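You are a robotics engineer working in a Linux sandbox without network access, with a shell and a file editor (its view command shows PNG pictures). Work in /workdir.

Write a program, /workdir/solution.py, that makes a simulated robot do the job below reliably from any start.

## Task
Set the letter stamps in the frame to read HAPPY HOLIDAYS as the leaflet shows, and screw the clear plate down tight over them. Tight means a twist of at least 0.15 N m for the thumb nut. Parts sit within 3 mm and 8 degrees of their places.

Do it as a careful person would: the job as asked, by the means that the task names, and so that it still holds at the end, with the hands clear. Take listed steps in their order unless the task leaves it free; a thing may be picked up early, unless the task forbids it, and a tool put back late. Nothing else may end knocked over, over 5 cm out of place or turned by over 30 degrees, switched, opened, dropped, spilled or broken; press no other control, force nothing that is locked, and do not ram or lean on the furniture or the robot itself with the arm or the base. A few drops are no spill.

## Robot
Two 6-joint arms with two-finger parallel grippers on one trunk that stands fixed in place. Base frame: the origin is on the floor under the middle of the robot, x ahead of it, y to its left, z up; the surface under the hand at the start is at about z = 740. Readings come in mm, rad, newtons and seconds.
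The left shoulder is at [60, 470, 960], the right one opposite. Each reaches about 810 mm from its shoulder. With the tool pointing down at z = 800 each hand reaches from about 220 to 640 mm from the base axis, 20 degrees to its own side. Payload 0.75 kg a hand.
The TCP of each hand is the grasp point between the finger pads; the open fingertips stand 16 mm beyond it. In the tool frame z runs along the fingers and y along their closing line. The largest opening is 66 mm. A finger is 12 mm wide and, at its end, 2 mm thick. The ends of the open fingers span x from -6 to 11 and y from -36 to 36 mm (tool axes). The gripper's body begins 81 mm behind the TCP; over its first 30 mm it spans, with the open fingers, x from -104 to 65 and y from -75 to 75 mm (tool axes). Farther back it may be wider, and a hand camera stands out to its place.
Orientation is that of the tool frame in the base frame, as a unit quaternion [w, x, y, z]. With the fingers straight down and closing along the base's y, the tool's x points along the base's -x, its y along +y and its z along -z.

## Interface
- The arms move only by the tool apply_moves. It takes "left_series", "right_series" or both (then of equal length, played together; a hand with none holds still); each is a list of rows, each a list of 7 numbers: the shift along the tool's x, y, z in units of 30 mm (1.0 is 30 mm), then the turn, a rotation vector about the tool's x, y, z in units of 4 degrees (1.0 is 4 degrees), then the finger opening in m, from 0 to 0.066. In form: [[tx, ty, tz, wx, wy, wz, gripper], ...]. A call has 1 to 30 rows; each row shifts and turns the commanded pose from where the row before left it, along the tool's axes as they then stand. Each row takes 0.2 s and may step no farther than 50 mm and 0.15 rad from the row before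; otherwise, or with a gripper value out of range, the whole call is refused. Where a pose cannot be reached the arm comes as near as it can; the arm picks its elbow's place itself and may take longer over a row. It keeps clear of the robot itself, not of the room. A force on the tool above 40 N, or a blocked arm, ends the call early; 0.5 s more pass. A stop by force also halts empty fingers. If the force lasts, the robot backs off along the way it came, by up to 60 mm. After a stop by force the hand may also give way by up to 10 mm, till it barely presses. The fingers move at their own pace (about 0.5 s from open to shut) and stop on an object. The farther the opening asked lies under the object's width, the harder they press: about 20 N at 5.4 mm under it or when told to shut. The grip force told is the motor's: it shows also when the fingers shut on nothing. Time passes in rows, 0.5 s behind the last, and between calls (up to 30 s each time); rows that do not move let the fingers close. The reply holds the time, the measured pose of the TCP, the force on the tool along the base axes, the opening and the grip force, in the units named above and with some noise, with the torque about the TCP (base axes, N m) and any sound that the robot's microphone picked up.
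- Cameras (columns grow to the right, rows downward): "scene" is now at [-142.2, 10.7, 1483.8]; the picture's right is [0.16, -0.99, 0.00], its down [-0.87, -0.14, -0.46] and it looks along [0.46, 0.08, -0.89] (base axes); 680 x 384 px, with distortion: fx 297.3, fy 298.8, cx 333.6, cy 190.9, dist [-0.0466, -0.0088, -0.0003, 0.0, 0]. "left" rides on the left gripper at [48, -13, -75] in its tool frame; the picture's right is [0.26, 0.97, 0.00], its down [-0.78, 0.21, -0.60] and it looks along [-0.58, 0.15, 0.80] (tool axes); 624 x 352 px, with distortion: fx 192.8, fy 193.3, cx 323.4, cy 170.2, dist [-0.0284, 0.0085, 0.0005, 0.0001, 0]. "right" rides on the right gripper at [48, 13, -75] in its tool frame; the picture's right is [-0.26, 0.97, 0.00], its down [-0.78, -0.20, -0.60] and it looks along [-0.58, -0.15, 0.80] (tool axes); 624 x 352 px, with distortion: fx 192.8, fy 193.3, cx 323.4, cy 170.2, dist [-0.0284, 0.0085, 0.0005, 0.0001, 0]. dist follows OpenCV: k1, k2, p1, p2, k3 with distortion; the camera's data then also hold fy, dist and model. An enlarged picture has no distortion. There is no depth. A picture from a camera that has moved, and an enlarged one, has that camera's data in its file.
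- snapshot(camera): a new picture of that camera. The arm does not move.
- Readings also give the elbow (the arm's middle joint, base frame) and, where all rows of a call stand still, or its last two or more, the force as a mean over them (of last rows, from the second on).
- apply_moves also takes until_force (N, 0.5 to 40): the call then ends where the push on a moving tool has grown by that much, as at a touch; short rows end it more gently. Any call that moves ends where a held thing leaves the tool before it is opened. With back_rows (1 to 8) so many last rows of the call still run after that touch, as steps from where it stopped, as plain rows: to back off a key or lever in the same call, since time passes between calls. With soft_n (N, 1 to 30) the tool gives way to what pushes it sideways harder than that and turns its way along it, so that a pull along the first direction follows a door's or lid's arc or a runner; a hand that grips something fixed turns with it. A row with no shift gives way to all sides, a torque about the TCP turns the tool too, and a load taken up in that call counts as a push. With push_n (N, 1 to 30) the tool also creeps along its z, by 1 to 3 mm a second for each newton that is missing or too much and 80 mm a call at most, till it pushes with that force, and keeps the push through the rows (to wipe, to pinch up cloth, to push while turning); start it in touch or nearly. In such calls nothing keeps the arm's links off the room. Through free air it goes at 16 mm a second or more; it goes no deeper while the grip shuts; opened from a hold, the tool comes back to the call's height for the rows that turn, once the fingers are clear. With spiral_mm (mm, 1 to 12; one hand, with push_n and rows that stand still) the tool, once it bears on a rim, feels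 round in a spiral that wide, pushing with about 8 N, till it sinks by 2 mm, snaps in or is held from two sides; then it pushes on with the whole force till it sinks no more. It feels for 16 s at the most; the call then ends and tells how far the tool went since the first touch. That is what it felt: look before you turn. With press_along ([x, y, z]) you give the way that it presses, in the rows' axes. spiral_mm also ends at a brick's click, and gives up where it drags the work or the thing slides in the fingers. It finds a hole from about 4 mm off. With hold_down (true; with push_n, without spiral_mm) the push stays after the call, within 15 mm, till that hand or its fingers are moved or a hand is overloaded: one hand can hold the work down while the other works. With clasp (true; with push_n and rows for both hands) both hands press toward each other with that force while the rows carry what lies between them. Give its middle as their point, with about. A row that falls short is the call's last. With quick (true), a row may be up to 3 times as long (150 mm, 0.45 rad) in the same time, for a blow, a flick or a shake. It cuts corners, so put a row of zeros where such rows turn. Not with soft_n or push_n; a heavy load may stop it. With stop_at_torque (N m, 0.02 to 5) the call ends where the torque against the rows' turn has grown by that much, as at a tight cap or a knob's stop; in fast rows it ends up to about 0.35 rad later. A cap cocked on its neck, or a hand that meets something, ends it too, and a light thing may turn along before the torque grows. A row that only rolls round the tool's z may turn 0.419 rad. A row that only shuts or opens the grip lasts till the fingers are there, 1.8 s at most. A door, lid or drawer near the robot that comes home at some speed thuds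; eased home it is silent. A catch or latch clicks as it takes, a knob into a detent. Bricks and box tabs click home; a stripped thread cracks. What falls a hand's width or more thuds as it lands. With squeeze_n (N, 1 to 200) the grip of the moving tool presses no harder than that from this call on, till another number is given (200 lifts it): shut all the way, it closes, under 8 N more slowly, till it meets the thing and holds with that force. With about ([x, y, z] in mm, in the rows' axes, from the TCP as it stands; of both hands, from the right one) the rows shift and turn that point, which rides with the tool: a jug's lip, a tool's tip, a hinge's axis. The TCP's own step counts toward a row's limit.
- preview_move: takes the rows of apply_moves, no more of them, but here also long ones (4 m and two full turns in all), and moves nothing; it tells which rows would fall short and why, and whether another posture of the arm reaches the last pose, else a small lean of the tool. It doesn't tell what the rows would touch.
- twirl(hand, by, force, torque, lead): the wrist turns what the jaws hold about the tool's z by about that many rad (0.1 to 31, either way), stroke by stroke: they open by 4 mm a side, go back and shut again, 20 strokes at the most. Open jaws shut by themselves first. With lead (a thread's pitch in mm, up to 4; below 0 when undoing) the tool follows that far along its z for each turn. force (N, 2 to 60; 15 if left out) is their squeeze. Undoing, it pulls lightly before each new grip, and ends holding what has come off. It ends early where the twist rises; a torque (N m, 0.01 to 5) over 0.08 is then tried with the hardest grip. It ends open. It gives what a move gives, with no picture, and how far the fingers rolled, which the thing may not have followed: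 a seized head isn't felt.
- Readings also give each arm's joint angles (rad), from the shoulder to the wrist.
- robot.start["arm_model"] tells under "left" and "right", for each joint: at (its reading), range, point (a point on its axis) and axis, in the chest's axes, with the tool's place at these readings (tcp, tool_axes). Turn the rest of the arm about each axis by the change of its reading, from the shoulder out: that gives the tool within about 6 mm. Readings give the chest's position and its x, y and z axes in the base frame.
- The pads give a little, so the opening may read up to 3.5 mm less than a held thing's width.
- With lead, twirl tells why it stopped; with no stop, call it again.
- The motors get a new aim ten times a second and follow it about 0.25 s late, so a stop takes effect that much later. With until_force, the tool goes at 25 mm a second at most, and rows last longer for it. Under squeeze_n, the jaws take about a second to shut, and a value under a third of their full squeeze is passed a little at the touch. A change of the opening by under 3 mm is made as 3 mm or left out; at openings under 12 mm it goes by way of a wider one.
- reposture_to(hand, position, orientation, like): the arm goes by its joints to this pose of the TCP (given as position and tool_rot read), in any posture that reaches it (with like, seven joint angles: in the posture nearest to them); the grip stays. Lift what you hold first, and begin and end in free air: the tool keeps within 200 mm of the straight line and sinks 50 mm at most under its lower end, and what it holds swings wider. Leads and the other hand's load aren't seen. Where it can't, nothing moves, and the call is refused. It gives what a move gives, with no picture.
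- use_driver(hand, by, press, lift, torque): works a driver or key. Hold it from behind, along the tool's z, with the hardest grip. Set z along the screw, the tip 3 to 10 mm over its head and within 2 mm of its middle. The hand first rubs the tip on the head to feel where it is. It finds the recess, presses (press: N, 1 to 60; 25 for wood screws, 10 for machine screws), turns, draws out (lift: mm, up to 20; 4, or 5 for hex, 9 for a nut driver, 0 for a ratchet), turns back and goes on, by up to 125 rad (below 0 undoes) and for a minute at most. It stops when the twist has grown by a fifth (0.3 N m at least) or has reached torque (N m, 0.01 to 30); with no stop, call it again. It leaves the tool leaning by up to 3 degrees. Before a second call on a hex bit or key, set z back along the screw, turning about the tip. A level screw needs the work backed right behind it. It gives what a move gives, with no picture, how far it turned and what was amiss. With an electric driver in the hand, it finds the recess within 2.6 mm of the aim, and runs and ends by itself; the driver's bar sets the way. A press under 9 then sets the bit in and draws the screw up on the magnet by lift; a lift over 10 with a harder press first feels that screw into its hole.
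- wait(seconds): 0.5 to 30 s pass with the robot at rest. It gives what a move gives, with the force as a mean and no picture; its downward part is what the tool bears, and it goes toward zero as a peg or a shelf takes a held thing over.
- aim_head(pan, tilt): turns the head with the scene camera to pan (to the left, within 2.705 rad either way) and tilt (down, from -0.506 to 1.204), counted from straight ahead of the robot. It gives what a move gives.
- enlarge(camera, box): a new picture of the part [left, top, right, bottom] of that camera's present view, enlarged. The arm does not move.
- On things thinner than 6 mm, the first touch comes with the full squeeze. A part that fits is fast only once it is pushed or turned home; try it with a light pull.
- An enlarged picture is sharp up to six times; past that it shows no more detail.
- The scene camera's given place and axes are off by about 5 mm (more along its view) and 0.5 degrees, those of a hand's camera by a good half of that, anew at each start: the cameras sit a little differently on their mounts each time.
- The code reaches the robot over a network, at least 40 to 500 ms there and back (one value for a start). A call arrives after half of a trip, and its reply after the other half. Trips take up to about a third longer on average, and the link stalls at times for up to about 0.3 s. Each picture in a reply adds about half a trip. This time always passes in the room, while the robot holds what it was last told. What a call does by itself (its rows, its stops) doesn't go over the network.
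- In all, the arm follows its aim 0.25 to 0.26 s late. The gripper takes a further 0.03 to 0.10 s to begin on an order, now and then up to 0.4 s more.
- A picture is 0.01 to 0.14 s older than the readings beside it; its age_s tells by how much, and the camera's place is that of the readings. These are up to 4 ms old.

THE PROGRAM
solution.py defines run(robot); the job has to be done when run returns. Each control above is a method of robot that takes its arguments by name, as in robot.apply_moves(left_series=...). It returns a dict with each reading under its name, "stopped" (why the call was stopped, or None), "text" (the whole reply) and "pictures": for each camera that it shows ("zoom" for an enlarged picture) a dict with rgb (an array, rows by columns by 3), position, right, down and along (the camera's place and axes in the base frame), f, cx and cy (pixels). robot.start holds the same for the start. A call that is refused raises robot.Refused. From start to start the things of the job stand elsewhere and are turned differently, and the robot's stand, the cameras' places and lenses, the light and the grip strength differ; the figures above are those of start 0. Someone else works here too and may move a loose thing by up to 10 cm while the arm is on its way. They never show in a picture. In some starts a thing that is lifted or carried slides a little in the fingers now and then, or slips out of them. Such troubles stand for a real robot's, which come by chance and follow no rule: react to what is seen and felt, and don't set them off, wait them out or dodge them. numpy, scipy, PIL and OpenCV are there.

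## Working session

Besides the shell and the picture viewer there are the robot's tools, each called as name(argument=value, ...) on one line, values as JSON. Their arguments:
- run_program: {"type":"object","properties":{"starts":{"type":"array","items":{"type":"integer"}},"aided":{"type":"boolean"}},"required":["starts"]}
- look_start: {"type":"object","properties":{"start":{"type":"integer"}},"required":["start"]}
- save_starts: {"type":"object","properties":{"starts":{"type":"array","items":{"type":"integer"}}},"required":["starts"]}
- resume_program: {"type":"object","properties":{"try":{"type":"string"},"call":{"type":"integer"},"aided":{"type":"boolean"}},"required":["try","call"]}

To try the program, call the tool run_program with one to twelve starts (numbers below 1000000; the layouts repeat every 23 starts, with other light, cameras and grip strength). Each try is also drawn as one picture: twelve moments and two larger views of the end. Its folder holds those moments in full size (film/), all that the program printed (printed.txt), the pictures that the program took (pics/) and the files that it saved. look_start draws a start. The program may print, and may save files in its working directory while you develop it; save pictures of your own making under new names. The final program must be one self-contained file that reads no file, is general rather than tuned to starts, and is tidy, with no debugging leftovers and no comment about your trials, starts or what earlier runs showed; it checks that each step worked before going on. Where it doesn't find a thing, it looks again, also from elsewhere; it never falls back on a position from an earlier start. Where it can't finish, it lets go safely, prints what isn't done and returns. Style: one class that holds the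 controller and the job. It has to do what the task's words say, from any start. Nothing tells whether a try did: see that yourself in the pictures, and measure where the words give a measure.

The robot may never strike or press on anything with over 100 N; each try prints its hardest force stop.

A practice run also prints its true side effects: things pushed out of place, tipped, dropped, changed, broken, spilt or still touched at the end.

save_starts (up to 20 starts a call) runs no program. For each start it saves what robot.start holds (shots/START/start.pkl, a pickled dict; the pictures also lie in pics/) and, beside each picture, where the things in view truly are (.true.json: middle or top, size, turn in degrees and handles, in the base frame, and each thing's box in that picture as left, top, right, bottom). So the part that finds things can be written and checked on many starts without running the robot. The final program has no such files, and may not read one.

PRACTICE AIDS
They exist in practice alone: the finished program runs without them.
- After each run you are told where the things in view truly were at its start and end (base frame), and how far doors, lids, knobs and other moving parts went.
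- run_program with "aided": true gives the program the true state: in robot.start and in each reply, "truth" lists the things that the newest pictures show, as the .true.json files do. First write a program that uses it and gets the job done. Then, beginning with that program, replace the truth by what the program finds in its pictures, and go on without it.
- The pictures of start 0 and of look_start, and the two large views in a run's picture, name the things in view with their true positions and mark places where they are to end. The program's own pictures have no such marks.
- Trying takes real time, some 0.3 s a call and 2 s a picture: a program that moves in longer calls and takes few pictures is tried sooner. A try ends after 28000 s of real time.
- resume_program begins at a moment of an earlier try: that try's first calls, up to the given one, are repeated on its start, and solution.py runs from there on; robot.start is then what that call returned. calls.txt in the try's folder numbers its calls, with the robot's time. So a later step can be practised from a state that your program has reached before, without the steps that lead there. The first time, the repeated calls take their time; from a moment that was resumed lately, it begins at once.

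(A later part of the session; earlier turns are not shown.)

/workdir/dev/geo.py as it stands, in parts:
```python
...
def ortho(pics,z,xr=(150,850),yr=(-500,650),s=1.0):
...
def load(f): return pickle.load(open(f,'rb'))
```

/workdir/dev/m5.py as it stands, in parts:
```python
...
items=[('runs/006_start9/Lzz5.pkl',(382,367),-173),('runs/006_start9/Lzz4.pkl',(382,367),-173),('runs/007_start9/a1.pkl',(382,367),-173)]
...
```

View /workdir/view/a.png

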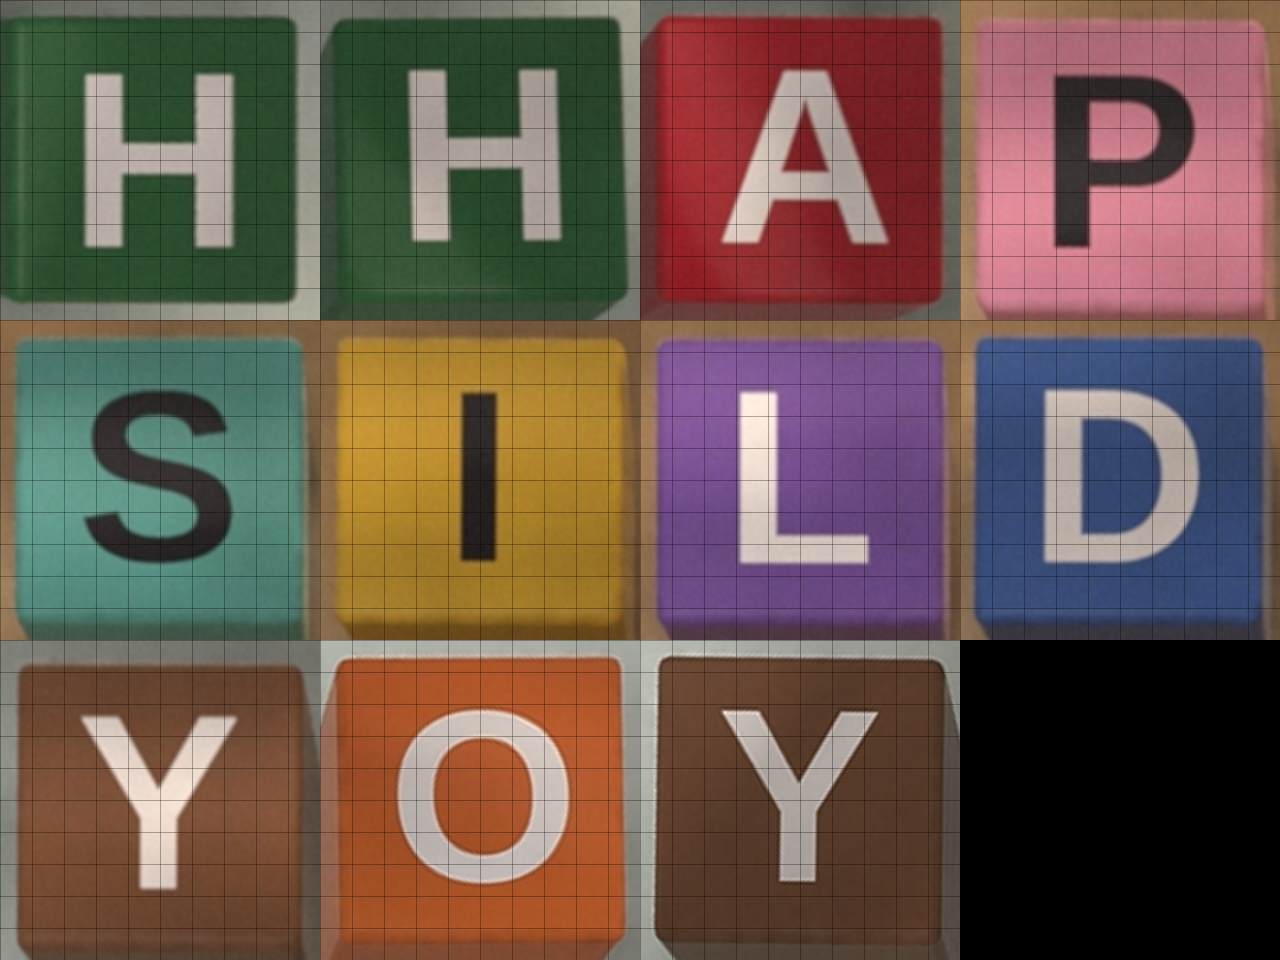

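```bash
cd /workdir; ls; ls dev tools runs | head -100; cat dev/base.py dev/geo.py dev/edge.py dev/kin.py
```

```text
dev
pics
runs
shots
solution.py
start0
tools
view
dev:
__pycache__
base.py
edge.py
faces.pkl
geo.py
kin.py
m1.py
m2.py
m3.py
m4.py
m5.py
m6.py
poses9.pkl

runs:
002_start1
003_start0
004_start0
005_start0
005_start1
005_start10
005_start11
005_start2
005_start3
005_start4
005_start5
005_start6
005_start7
005_start8
005_start9
006_start9
007_start9
008_start9
009_start7

tools:
mont.py
pm.py
import numpy as np, os, time, sys, pickle
from scipy.spatial.transform import Rotation as R
np.set_printoptions(precision=2,suppress=True,linewidth=200)
def rot(q): return R.from_quat([q[1],q[2],q[3],q[0]]).as_matrix()
def down(yaw,lean=0):
    return R.from_euler('z',yaw,degrees=True).as_matrix()@R.from_euler('y',-lean,degrees=True).as_matrix()@np.diag([-1.,1,-1])
class A:
    def __init__(s,robot):
        s.robot=robot; s.r=robot.start; s.n=0
        s.cmd={h:(np.array(s.r[h+'_position']),rot(s.r[h+'_tool_rot'])) for h in('left','right')}
        s.g={'left':0.066,'right':0.066}
    def go(s,h,p,M,g=None,step=30,hold=0,quiet=False,**kw):
        p0,M0=s.cmd[h]; p=np.array(p,float)
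        if g is not None: s.g[h]=g
        rv=R.from_matrix(M0.T@M).as_rotvec()
        n=int(max(1,np.ceil(np.linalg.norm(p-p0)/step),np.ceil(np.linalg.norm(rv)/0.14)))
        rows=[]
        for i in range(n):
            Mi=M0@R.from_rotvec(rv*i/n).as_matrix()
            rows.append([*(Mi.T@(p-p0)/n/30),*(np.degrees(rv)/n/4),s.g[h]])
        rows+=[[0,0,0,0,0,0,s.g[h]]]*hold
        t=time.time()
        s.r=s.robot.apply_moves(**{h+'_series':rows},**kw)
        s.cmd[h]=(p,M)
        e=np.array(s.r[h+'_position'])-p
        er=np.degrees(R.from_matrix(rot(s.r[h+'_tool_rot'])@M.T).as_rotvec())
        if not quiet: print(h,p,'err',e,er,'F',s.r[h+'_wrist_force'],'gap',s.r[h+'_finger_gap'],s.r[h+'_gripper_force'],'t',s.r['time_s'],s.r['stopped'])
    def save(s,name,pic):
        d=dict(pic=pic,r={k:v for k,v in s.r.items() if k!='pictures'})
        pickle.dump(d,open(name+'.pkl','wb'))
    def snap(s,cam,name,box=None):
        r=s.robot.snapshot(camera=cam) if box is None else s.robot.enlarge(camera=cam,box=box)
        p=r['pictures'][cam if box is None else 'zoom']
        s.save(name,p); s.last=r
        return p
import numpy as np,cv2,pickle
def camR(p):
    M=np.array([p['right'],p['down'],p['along']],float).T
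    u,_,v=np.linalg.svd(M); return u@v
def proj(p,X,pose=None):
    Rm,t=(camR(p),np.array(p['position'])) if pose is None else pose
    c=(np.asarray(X,float)-t)@Rm
    x=c[...,0]/c[...,2];y=c[...,1]/c[...,2]
    if 'dist' in p:
        k1,k2,p1,p2,k3=p['dist'];r2=x*x+y*y;s=1+k1*r2+k2*r2*r2+k3*r2**3
        x,y=x*s+2*p1*x*y+p2*(r2+2*x*x),y*s+p1*(r2+2*y*y)+2*p2*x*y
    return np.stack([p['f']*x+p['cx'],p.get('fy',p['f'])*y+p['cy']],-1)
def ortho(pics,z,xr=(150,850),yr=(-500,650),s=1.0):
    xs=np.arange(xr[1],xr[0],-1/s);ys=np.arange(yr[1],yr[0],-1/s)
    X=np.stack([*np.meshgrid(xs,ys,indexing='ij'),np.full((len(xs),len(ys)),z)],-1)
    out=np.zeros((len(xs),len(ys),3),np.uint8)
    for p in pics:
        uv=proj(p,X).astype(np.float32);h,w=p['rgb'].shape[:2]
        m=(uv[...,0]>1)&(uv[...,0]<w-2)&(uv[...,1]>1)&(uv[...,1]<h-2)
        im=cv2.remap(np.ascontiguousarray(p['rgb']),uv[...,0],uv[...,1],cv2.INTER_CUBIC)
        out[m]=im[m]
    return out
def load(f): return pickle.load(open(f,'rb'))
import numpy as np,cv2
from scipy.spatial.transform import Rotation as R
from scipy.ndimage import map_coordinates,gaussian_filter
from scipy.optimize import least_squares
from geo import *
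def seg(a,b,n,t0=.15,t1=.85):
    a=np.array(a,float);b=np.array(b,float);t=np.linspace(t0,t1,n)[:,None]
    return np.hstack([a+(b-a)*t,np.repeat([(b-a)/np.linalg.norm(b-a)],n,0)])
def rect(cx,cy,w,h,z,n=4,t0=.15,t1=.85):
    c=[(cx-w/2,cy-h/2,z),(cx+w/2,cy-h/2,z),(cx+w/2,cy+h/2,z),(cx-w/2,cy+h/2,z)]
    return np.vstack([seg(c[i],c[(i+1)%4],n,t0,t1) for i in range(4)])
def circ(cx,cy,r,z,n=24,a0=0,a1=360):
    a=np.radians(np.linspace(a0,a1,n,endpoint=False))
    return np.stack([cx+r*np.cos(a),cy+r*np.sin(a),z+0*a,-np.sin(a),np.cos(a),0*a],1)
def search(pic,E,pose,rad,sig=0.8):
    uv=proj(pic,E[:,:3],pose);d=proj(pic,E[:,:3]+0.1*E[:,3:],pose)-uv
    d/=np.linalg.norm(d,axis=1,keepdims=True);n=np.stack([d[:,1],-d[:,0]],1)
    im=cv2.GaussianBlur(np.sqrt(pic['rgb'].astype(np.float32)),(0,0),sig)
    s=np.arange(-rad-1,rad+1.01,.5)
    P=uv[:,None]+n[:,None]*s[None,:,None]
    V=0
    for o in(-1.5,0,1.5):
        Q=(P+o*d[:,None]).astype(np.float32); V=V+cv2.remap(im,Q[...,0],Q[...,1],cv2.INTER_LINEAR)/3
    G=np.linalg.norm(V[:,2:]-V[:,:-2],axis=2);s=s[1:-1]
    k=np.argmax((G*(1-.5*(s/rad)**2))[:,1:-1],1)+1;i=np.arange(len(k))
    a,b,c=G[i,k-1],G[i,k],G[i,k+1]
    off=s[k]+.5*np.clip(.5*(a-c)/(a-2*b+c-1e-9),-1,1)
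    h,w=im.shape[:2]
    ok=(b>.25)&(b>=a)&(b>=c)&(uv[:,0]>rad+2)&(uv[:,0]<w-rad-3)&(uv[:,1]>rad+2)&(uv[:,1]<h-rad-3)
    return uv+n*off[:,None],n,ok
def draw(pic,E,pose,sc=2,ok=None):
    im=cv2.resize(np.ascontiguousarray(pic['rgb'][...,::-1]),None,fx=sc,fy=sc,interpolation=cv2.INTER_CUBIC)
    for j,u in enumerate(proj(pic,E[:,:3],pose)):
        if abs(u).max()<5000: cv2.circle(im,tuple(np.round(((u+.5)*sc-.5)*16).astype(int)),16,(0,0,255) if ok is None or ok[j] else (255,0,0),-1,cv2.LINE_AA,4)
    return im
def Rz(d): return R.from_euler('z',d,degrees=True).as_matrix()
import numpy as np
from scipy.spatial.transform import Rotation as R
class Kin:
    def __init__(s,m):
        k=[0,1,3,4,5,6]
        s.at=np.array(m['at'])[k];s.rng=np.array(m['range'])[k];s.pt=np.array(m['point'])[k]+[0,0,960];s.ax=np.array(m['axis'])[k]
        s.ax/=np.linalg.norm(s.ax,axis=1,keepdims=True)
        s.tcp=np.array(m['tcp'])+[0,0,960];u,_,v=np.linalg.svd(np.array(m['tool_axes']).T);s.M=u@v
    def fk(s,q):
        Rm=np.eye(3);t=np.zeros(3);A=[];P=[]
        for j in range(6):
            A.append(Rm@s.ax[j]);P.append(Rm@s.pt[j]+t)
            r=R.from_rotvec(s.ax[j]*(q[j]-s.at[j])).as_matrix()
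            t=t+Rm@(s.pt[j]-r@s.pt[j]);Rm=Rm@r
        p=Rm@s.tcp+t;A=np.array(A);P=np.array(P)
        return p,Rm@s.M,np.vstack([np.cross(A,p-P).T,A.T])
    def ik(s,p,M,q):
        q=np.array(q,float)
        for i in range(30):
            a,B,J=s.fk(q);e=np.r_[p-a,R.from_matrix(M@B.T).as_rotvec()]
            q+=np.clip(np.linalg.solve(J,e),-.3,.3)
            if abs(e).max()<1e-5:break
        return q
def q6(r,h): return np.array(r[h+'_joint angles'])[[0,1,3,4,5,6]]
```

View /workdir/start0/pics/000_scene.png

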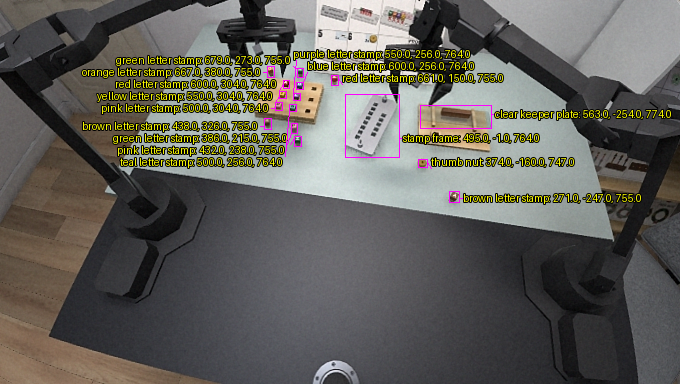

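```bash
cd /workdir; ls view pics | head -80; python3 - <<'E'
import json,glob
for s in range(12):
    f=sorted(glob.glob(f'shots/{s}/pics/*scene.true.json'))[0]
    d=json.load(open(f))
    if s==0: print(json.dumps(d)[:900])
    L=d if isinstance(d,list) else d.get('things',d)
    print(s,'; '.join(f"{t['name'].split()[0][:3]} {t.get('middle',t.get('top'))} {t.get('turn',t.get('turn_deg',''))}".replace('.0','') for t in L))
E
```

```text
pics:

view:
a.png
b.png
m0.png
m1.png
{"time_s": 0.0, "things": [{"name": "stamp frame", "centre": [495.0, -1.0, 764.0], "size": [230.0, 90.0, 48.0], "yaw": 164.0, "tilt": 0, "foot_top_z": [740.0, 787.0], "box": [345, 94, 399, 157]}, {"name": "red letter stamp", "centre": [661.0, 150.0, 755.0], "size": [18.0, 18.0, 30.0], "yaw": 31.0, "tilt": 0, "foot_top_z": [740.0, 770.0], "box": [331, 75, 338, 85]}, {"name": "red letter stamp", "centre": [600.0, 304.0, 764.0], "size": [18.0, 18.0, 30.0], "yaw": -90.0, "tilt": 0, "foot_top_z": [749.0, 779.0], "box": [283, 80, 289, 88]}, {"name": "blue letter stamp", "centre": [600.0, 256.0, 764.0], "size": [18.0, 18.0, 30.0], "yaw": -90.0, "tilt": 0, "foot_top_z": [749.0, 779.0], "box": [296, 82, 303, 89]}, {"name": "green letter stamp", "centre": [386.0, 215.0, 755.0], "size": [18.0, 18.0, 30.0], "yaw": -171.0, "tilt": 0, "foot_top_z": [740.0, 770.0], "box": [294, 136, 301, 146]}, {"name"
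0 sta None ; red None ; red None ; blu None ; gre None ; gre None ; yel None ; pur None ; ora None ; pin None ; pin None ; tea None ; bro None ; bro None ; cle None ; thu None 
1 sta None ; red None ; red None ; blu None ; gre None ; gre None ; yel None ; pur None ; ora None ; pin None ; pin None ; tea None ; bro None ; bro None ; cle None ; thu None 
2 sta None ; red None ; red None ; blu None ; gre None ; gre None ; yel None ; pur None ; ora None ; pin None ; pin None ; tea None ; bro None ; bro None ; cle None ; thu None 
3 sta None ; red None ; red None ; blu None ; gre None ; gre None ; yel None ; pur None ; ora None ; pin None ; pin None ; tea None ; bro None ; bro None ; cle None ; thu None 
4 sta None ; red None ; red None ; blu None ; gre None ; gre None ; yel None ; pur None ; ora None ; pin None ; pin None ; tea None ; bro None ; bro None ; cle None ; thu None 
5 sta None ; red None ; red None ; blu None ; gre None ; gre None ; yel None ; pur None ; ora None ; pin None ; pin None ; tea None ; bro None ; bro None ; cle None ; thu None 
6 sta None ; red None ; red None ; blu None ; gre None ; gre None ; yel None ; pur None ; ora None ; pin None ; pin None ; tea None ; bro None ; bro None ; cle None ; thu None 
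7 sta None ; red None ; red None ; blu None ; gre None ; gre None ; yel None ; pur None ; ora None ; pin None ; pin None ; tea None ; bro None ; bro None ; cle None ; thu None 
8 sta None ; red None ; red None ; blu None ; gre None ; gre None ; yel None ; pur None ; ora None ; pin None ; pin None ; tea None ; bro None ; bro None ; cle None ; thu None 
9 sta None ; red None ; red None ; blu None ; gre None ; gre None ; yel None ; pur None ; ora None ; pin None ; pin None ; tea None ; bro None ; bro None ; cle None ; thu None 
10 sta None ; red None ; red None ; blu None ; gre None ; gre None ; yel None ; pur None ; ora None ; pin None ; pin None ; tea None ; bro None ; bro None ; cle None ; thu None 
11 sta None ; red None ; red None ; blu None ; gre None ; gre None ; yel None ; pur None ; ora None ; pin None ; pin None ; tea None ; bro None ; bro None ; cle None ; thu None 
```

```bash
cd /workdir; cat > tools/lay.py <<'E'
import json,glob,sys,cv2,numpy as np
sys.path.insert(0,'dev')
from geo import *
ims=[]
for s in range(12):
    pics=[load(f'runs/005_start{s}/{n}.pkl')['pic'] for n in ['full','t0','t1','t2','t3','t4','t5']]
    im=ortho(pics,750,xr=(190,800),yr=(-480,620),s=0.6)[...,::-1].copy()
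    for sy in (470,-470):
        c=(int((620-sy)*.6),int((800-60)*.6))
        cv2.circle(im,c,int(585*.6),(0,0,255),1)
    cv2.putText(im,str(s),(5,25),0,1,(255,0,255),2)
    ims.append(im)
cv2.imwrite('view/a.png',np.vstack([np.hstack(ims[i:i+3]) for i in range(0,12,3)]))
E
python3 tools/lay.py
```

```text
(no output)
```

View /workdir/view/a.png

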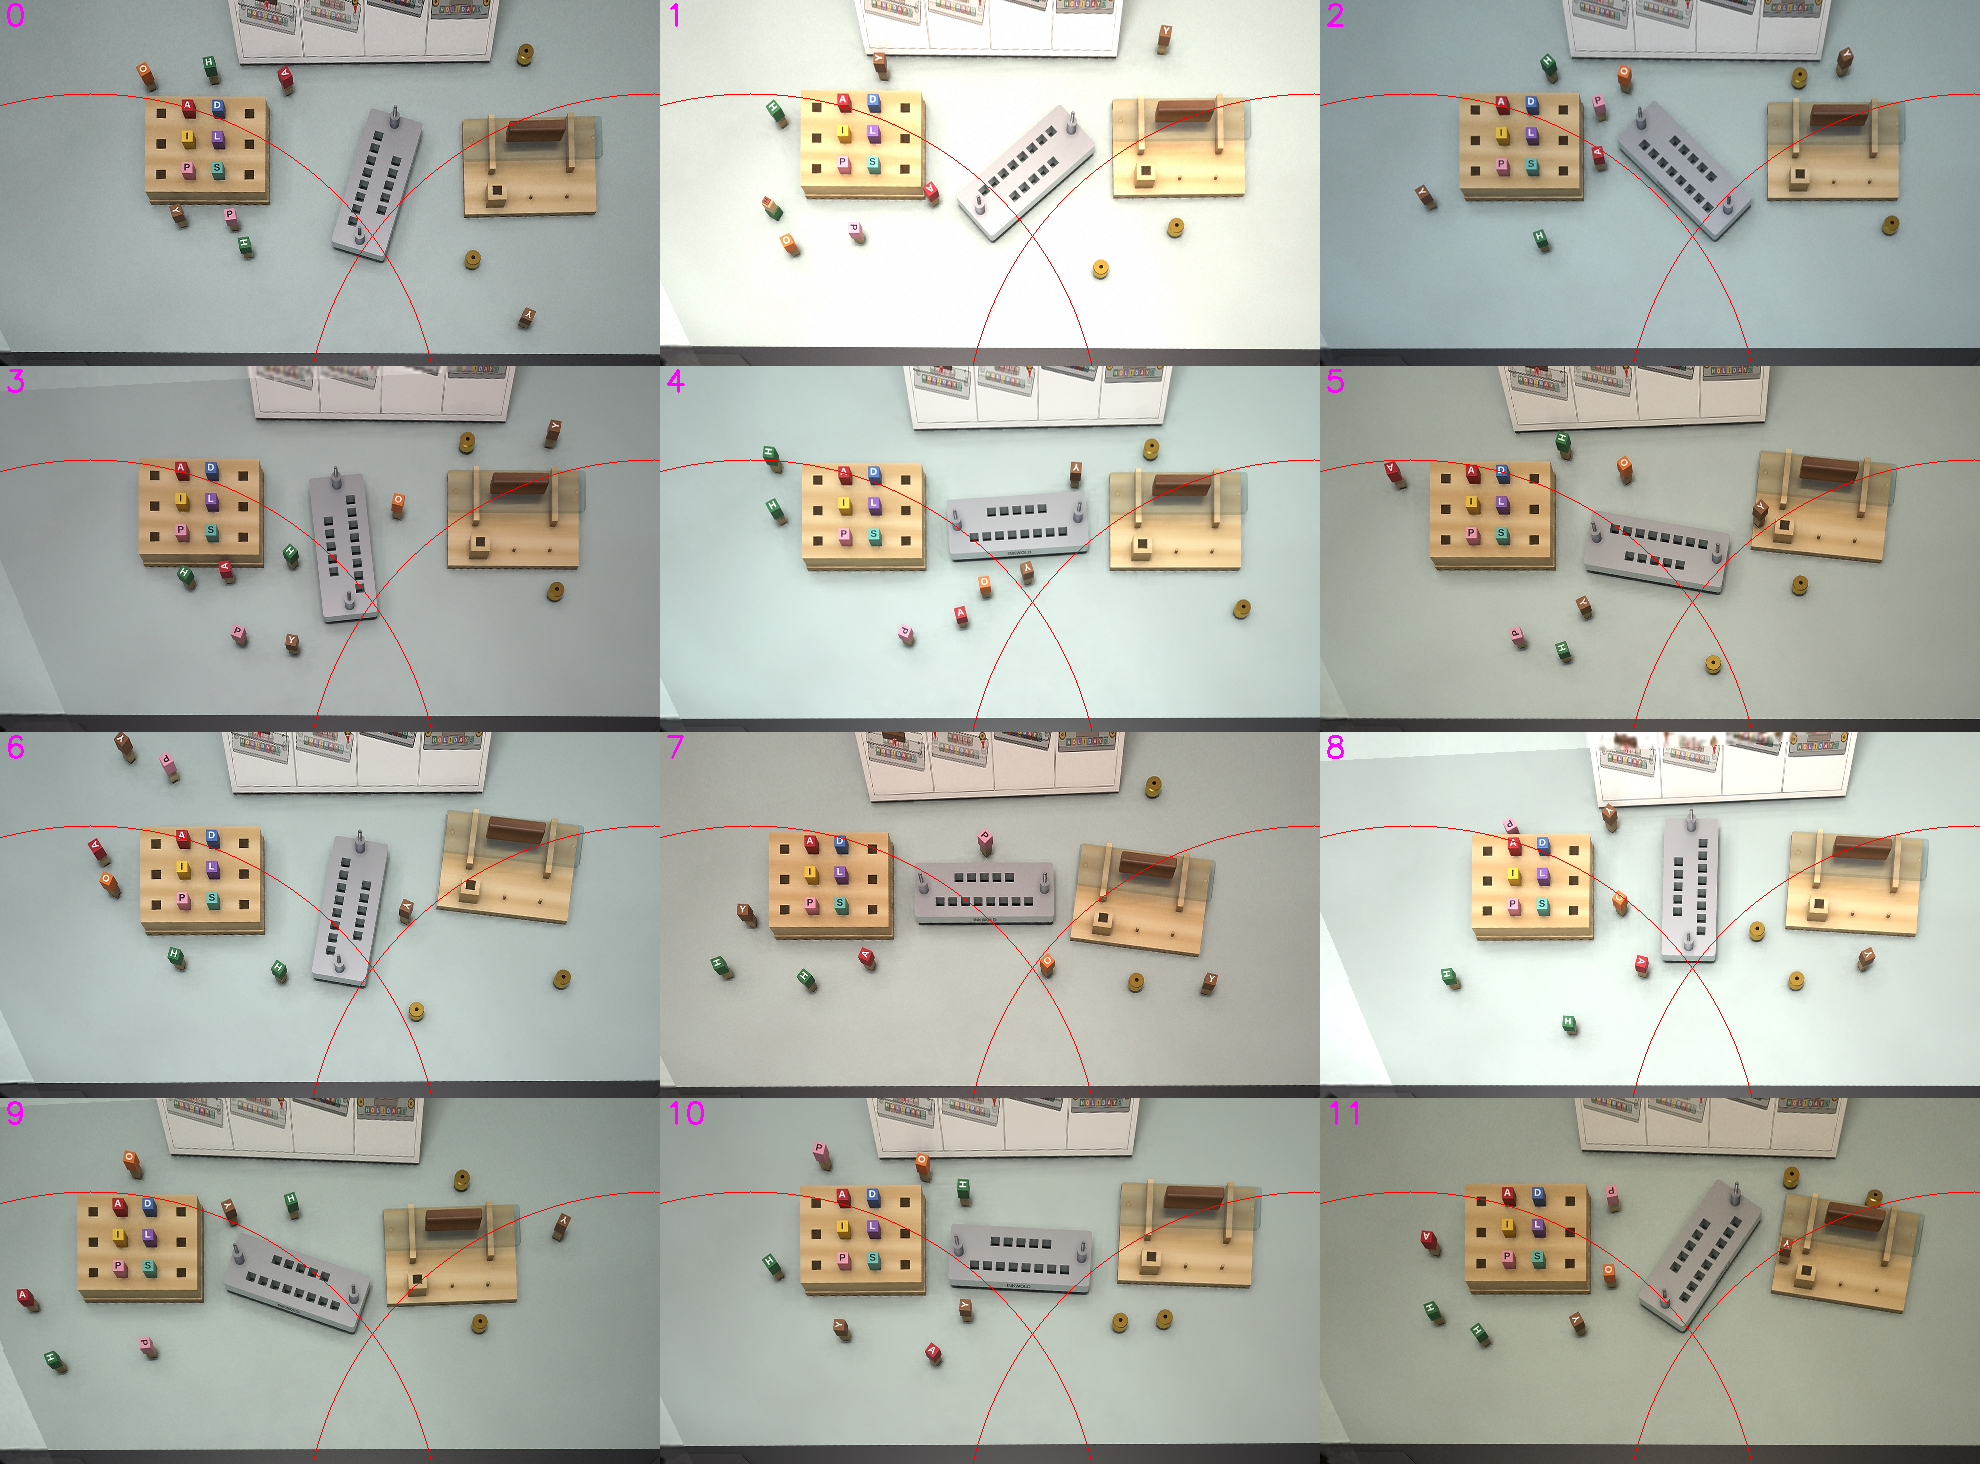

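```bash
cd /workdir
python3 - <<'E'
import pickle,numpy as np
np.set_printoptions(precision=4,suppress=True,linewidth=200)
for s in (0,5):
    r=pickle.load(open(f'shots/{s}/start.pkl','rb'))
    if s==0:
        print([k for k in r])
        for h in('left','right'):
            m=r['arm_model'][h]
            for k in m: print(h,k,m[k])
    print(r['chest position'],r['chest axes'],r['head pan, tilt'])
    p=r['pictures']['left'];print({k:v for k,v in p.items() if k!='rgb'})
d=pickle.load(open('runs/009_start7/H1.pkl','rb'));print({k:v for k,v in d['pic'].items() if k!='rgb'});print(d['r']['text'])
E
cat dev/m3.py | head -70; cat dev/m5.py
```

```text
['stopped', 'text', 'time_s', 'left_position', 'left_tool_rot', 'left_wrist_force', 'left_wrist_torque', 'left_finger_gap', 'left_gripper_force', 'left_joint angles', 'left_elbow', 'right_position', 'right_tool_rot', 'right_wrist_force', 'right_wrist_torque', 'right_finger_gap', 'right_gripper_force', 'right_joint angles', 'right_elbow', 'chest position', 'chest axes', 'head pan, tilt', 'pictures', 'arm_model']
left at [0.61732, 0.06528, 0.0, 1.58109, 0.00175, 1.50674, 0.61558]
left range [[-3.05433, 3.05433], [-1.81514, 1.22173], [0.0, 0.0], [0.03491, 3.10669], [-3.05433, 3.05433], [-1.8326, 2.19911], [-3.05433, 3.05433]]
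left point [[60.0, 470.0, -48.0], [60.0, 470.0, 0.0], [60.0, 470.0, 0.0], [124.4, 424.3, 295.5], [287.0, 308.8, 280.4], [368.4, 251.1, 272.8], [367.3, 251.7, 168.1]]
left axis [[0.0, 0.0, -1.0], [0.5788, 0.8154, 0.0], [0.0, 0.0, 0.0], [0.5788, 0.8154, 0.0], [-0.8131, 0.5772, 0.0755], [0.5787, 0.8155, -0.0018], [0.0104, -0.0052, 0.9999]]
left slides [False, False, False, False, False, False, False]
left tcp [366.4, 252.2, 73.1]
left tool_axes [[-1.0, 0.0007, 0.0096], [0.0007, 1.0, 0.0052], [-0.0096, 0.0052, -0.9999]]
right at [0.94422, 0.48293, 0.0, 1.00444, 0.00157, 1.66888, 0.93986]
right range [[-3.05433, 3.05433], [-1.81514, 1.22173], [0.0, 0.0], [0.03491, 3.10669], [-3.05433, 3.05433], [-1.8326, 2.19911], [-3.05433, 3.05433]]
right point [[60.0, -470.0, -48.1], [60.0, -470.0, 0.0], [60.0, -470.0, 0.0], [172.6, -314.4, 238.0], [289.5, -153.0, 254.7], [347.9, -72.2, 263.0], [346.9, -73.4, 158.3]]
right axis [[0.0, 0.0, 1.0], [-0.8101, 0.5864, 0.0], [0.0, 0.0, 0.0], [-0.8101, 0.5864, 0.0], [0.5843, 0.8072, 0.0833], [-0.8101, 0.5863, 0.0015], [-0.0098, -0.011, -0.9999]]
right slides [False, False, False, False, False, False, False]
right tcp [346.0, -74.4, 63.3]
right tool_axes [[-1.0, -0.0037, 0.009], [-0.0038, 0.9999, -0.0109], [-0.009, -0.0109, -0.9999]]
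[0.2, 0.1, 959.9] [[1.0, 0.0004, 0.0], [-0.0004, 1.0, 0.0], [0.0, 0.0, 1.0]] [0.164, 1.087]
{'position': array([ 319.1,  239.2, 1108.3]), 'right': array([-0.2554,  0.9667,  0.0077]), 'down': array([0.781 , 0.2017, 0.5912]), 'along': array([ 0.5699,  0.157 , -0.8066]), 'f': 192.8, 'cx': 323.4, 'cy': 170.2, 'fy': 193.3, 'dist': array([-0.0284,  0.0085,  0.0005,  0.0001,  0.    ]), 'model': 'radial', 'age_s': 0.112}
[-0.1, 0.2, 960.1] [[1.0, 0.0, 0.0], [0.0, 1.0, 0.0], [0.0, 0.0, 1.0]] [-0.188, 1.016]
{'position': array([ 279.4,  294.5, 1082.1]), 'right': array([-0.254 ,  0.9672,  0.0045]), 'down': array([0.7815, 0.2026, 0.5901]), 'along': array([ 0.5698,  0.1534, -0.8073]), 'f': 192.8, 'cx': 323.4, 'cy': 170.2, 'fy': 193.3, 'dist': array([-0.0284,  0.0085,  0.0005,  0.0001,  0.    ]), 'model': 'radial', 'age_s': 0.041}
{'position': array([354. , 495.3, 881.8]), 'right': array([-0.2515,  0.9679, -0.0032]), 'down': array([0.7757, 0.2035, 0.5974]), 'along': array([ 0.5789,  0.1478, -0.8019]), 'f': 795.4, 'cx': 309.4, 'cy': 312.9, 'age_s': 0.039}
time_s: 10.8
left_position: [401.6, 507.6, 807.0]
left_tool_rot: [0.001, 0.003, 1.0, -0.001]
left_wrist_force: [-5.3, -1.1, 1.9]
left_mean force: [-5.78, -1.19, 2.0]
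left_wrist_torque: [0.0, 0.28, 0.0]
left_finger_gap: 66.0
left_gripper_force: 0.2
left_joint angles: [-0.11, 0.291, 0.0, 2.119, 0.003, 0.731, -0.119]
left_elbow: [203.2, 486.0, 1230.1]
right_position: [148.0, -699.6, 1021.1]
right_tool_rot: [-0.001, 0.382, 0.924, 0.018]
right_wrist_force: [-0.4, 4.7, -1.5]
right_mean force: [-1.2, 4.78, -2.04]
right_wrist_torque: [0.17, 0.1, -0.03]
right_finger_gap: 66.0
right_gripper_force: 0.2
right_joint angles: [-1.223, -0.346, 0.0, 2.056, 0.024, 1.461, -0.443]
right_elbow: [45.0, -427.0, 1261.9]
left joints allow a turn about the tool's z of: [2.793, -3.142]
chest position: [-0.0, -0.0, 960.2]
chest axes: [[1.0, 0.0, 0.0], [0.0, 1.0, 0.0], [0.0, 0.0, 1.0]]
head pan, tilt: [0.049, 0.899]
import sys; sys.path.insert(0,'dev')
from edge import *
from base import rot
np.set_printoptions(precision=3,suppress=True,linewidth=200)
D='runs/006_start9/'
def nominal(h):
    s=1 if h=='left' else -1
    M=np.array([[.255*s,.967,0],[-.776,.205*s,-.596],[-.577,.152*s,.803]]).T
    u,_,v=np.linalg.svd(M);return u@v,np.array([48.5,-12.8*s,-75])
def model(sh,g):
    xa,xb,zt,th,k1,m1,k2,k3,m3,zb,yb,y0=sh;E=[]
    for s in(-1,1):
        y=s*(g/2+y0);A=np.array([xa,y,zt]);B=np.array([xb,y+s*yb,zt+zb]);C=B+[0,s*th,0]
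        E+=[seg(A,A+30*np.array([-k1,s*m1,-1]),16,.05,1),seg(A,B,8),seg(C,C+25*np.array([k3,s*m3,-1]),16,.05,1),seg(B,C,2,.35,.65),seg(B,B+30*np.array([k2,s*m1,-1]),8,.2,1)]
    return np.vstack(E)
data=[(h,g,load(D+'%s_gz%d.pkl'%(h[0].upper(),g))['pic']) for h,g in(('left',66),('left',40),('left',30),('left',18),('right',66),('right',30))]
sh=np.array([-4.5,5.5,15,1.5,.33,.1,.2,.2,.42,1,0,0])
cam={h:nominal(h) for h in('left','right')}
for h in cam:
    best=[]
    ds=[(g,p,cv2.distanceTransform((cv2.Canny(((p['rgb'].max(2)<75)*255).astype(np.uint8),50,100)==0).astype(np.uint8),cv2.DIST_L2,3)) for hh,g,p in data if hh==h]
    ms={g:model(sh,g) for g,_,_ in ds}
    for d in np.mgrid[-6:6.1:.75,-6:6.1:.5,-6:6.1:.75].reshape(3,-1).T:
        c=0
        for g,p,dt in ds:
            u=proj(p,ms[g][:,:3],(cam[h][0],cam[h][1]+d)).astype(np.float32)[None]
            c+=np.minimum(cv2.remap(dt,u[...,0],u[...,1],1,borderMode=cv2.BORDER_REPLICATE),8).sum()
        best.append((c,*d))
    print(h,min(best));cam[h]=(cam[h][0],cam[h][1]+min(best)[1:])
for rad in(10,8,6,4,3,3,3):
    obs=[search(p,model(sh,g),cam[h],rad) for h,g,p in data]
    def un(x): return sh+x[:12],{h:(R.from_rotvec(x[12+6*i:15+6*i]/100).as_matrix()@cam[h][0],cam[h][1]+x[15+6*i:18+6*i]) for i,h in enumerate(cam)}
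    def res(x):
        s2,c2=un(x)
        r=[(((proj(p,model(s2,g)[:,:3],c2[h])-q)*n).sum(1))[ok] for (h,g,p),(q,n,ok) in zip(data,obs)]
        for h in cam: r+=[np.degrees(R.from_matrix(c2[h][0]@nominal(h)[0].T).as_rotvec())*.7,(c2[h][1]-nominal(h)[1])*.1]
        return np.concatenate(r)
    r=least_squares(res,np.zeros(24),loss='cauchy',f_scale=rad/8);sh,cam=un(r.x)
    print(rad,sh,np.median(abs(r.fun)))
for h in cam: print(h,cam[h][1]-nominal(h)[1],np.degrees(R.from_matrix(cam[h][0]@nominal(h)[0].T).as_rotvec()))
ims=[]
for h,g,p in data:
    p=dict(p,rgb=(255*(p['rgb']/255.)**.5).astype(np.uint8));ims.append(draw(p,model(sh,g),cam[h],1))
cv2.imwrite('view/a.png',np.vstack([np.hstack(ims[:3]),np.hstack(ims[3:])]))
import sys; sys.path.insert(0,'dev')
from edge import *
np.set_printoptions(precision=2,suppress=True,linewidth=200)
def box_edges(w,d,z0,z1,cam,n=8,bev=0):
    E=[];faces={(0,1):cam[0]>w/2,(0,-1):cam[0]<-w/2,(1,1):cam[1]>d/2,(1,-1):cam[1]<-d/2,(2,1):cam[2]>z1,(2,-1):cam[2]<z0}
    lo=np.array([-w/2,-d/2,z0]);hi=np.array([w/2,d/2,z1])
    for a in range(3):
        b,c=[k for k in range(3) if k!=a]
        for sb in(-1,1):
            for sc in(-1,1):
                if faces[(b,sb)] or faces[(c,sc)]:
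                    p=lo.copy();p[b]=(hi[b]-bev if sb>0 else lo[b]+bev);p[c]=hi[c]-bev if sc>0 else lo[c]+bev;q=p.copy();q[a]=hi[a];E.append(seg(p,q,n))
    return np.vstack(E)
def hidden(P,cam,w,z0,z1):
    d=cam-P;lo=np.array([-w/2,-w/2,z0]);hi=np.array([w/2,w/2,z1])
    t0=(lo-P)/d;t1=(hi-P)/d
    return np.maximum(np.minimum(t0,t1).max(1),0)<np.maximum(t0,t1).min(1)-1e-3
def model(sh,cam):
    zh,ws,zs,wr,bev=sh
    return np.vstack([box_edges(18,18,zh,30,cam,bev=bev),box_edges(ws,ws,zs,zh,cam),box_edges(wr,wr,0,zs,cam)])
def vis(sh,cam):
    E=model(sh,cam);return ~hidden(E[:,:3],cam,17.2,sh[0]+.4,29.6)&~hidden(E[:,:3],cam,sh[1]-.2,sh[2]+.1,sh[0])
sh=np.array([16,14,2,12,.2])
items=[('runs/006_start9/Lzz5.pkl',(382,367),-173),('runs/006_start9/Lzz4.pkl',(382,367),-173),('runs/007_start9/a1.pkl',(382,367),-173)]
pics=[load(f)['pic'] for f,_,_ in items];poses=[]
for pic,(f,c,yaw) in zip(pics,items):
    Rm=Rz(yaw).T@R.from_rotvec(np.radians([-1,-2.8,1.5])).as_matrix()@camR(pic);t=Rz(yaw).T@(pic['position']-[*c,740])
    im=pic['rgb'].astype(float);m=(im[...,0]>im[...,1]*1.3)&(im[...,2]>im[...,1]*1.05)&(im[...,0]>50);ys,xs=np.nonzero(m)
    for _ in range(5):
        u=proj(pic,[0,0,23],(Rm,t));z=(([0,0,23]-t)@Rm)[2];t=t-Rm[:,:2]@([xs.mean(),ys.mean()]-u)*z/pic['f']
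    poses.append((Rm,t))
for rad in (12,10,8,6,4,3,3):
    obs=[]
    for pic,p in zip(pics,poses):
        q,n,ok=search(pic,model(sh,p[1]),p,rad);obs.append((q,n,ok&vis(sh,p[1])))
    def un(x): return sh+x[:5]*(rad<10),[(R.from_rotvec(x[5+6*i:8+6*i]/100).as_matrix()@p[0],R.from_rotvec(x[5+6*i:8+6*i]/100).as_matrix()@p[1]+x[8+6*i:11+6*i]) for i,p in enumerate(poses)]
    def res(x):
        s2,p2=un(x);out=[x*.05]
        for pic,p,p0,(q,n,ok) in zip(pics,p2,poses,obs):
            E=model(s2,p0[1])
            out.append(((proj(pic,E[:,:3],p)-q)*n).sum(1)[ok] if len(E)==len(q) else np.full(ok.sum(),9.))
        return np.concatenate(out)
    r=least_squares(res,np.zeros(5+6*len(pics)),loss='cauchy',f_scale=rad/6);sh,poses=un(r.x);print(rad,sh,np.median(abs(r.fun)))
ims=[draw(dict(pic,rgb=(255*(pic['rgb']/255.)**.6).astype(np.uint8)),model(sh,p[1])[vis(sh,p[1])],p,2)[:,350:950] for pic,p in zip(pics,poses)]
cv2.imwrite('view/a.png',np.hstack(ims))
```

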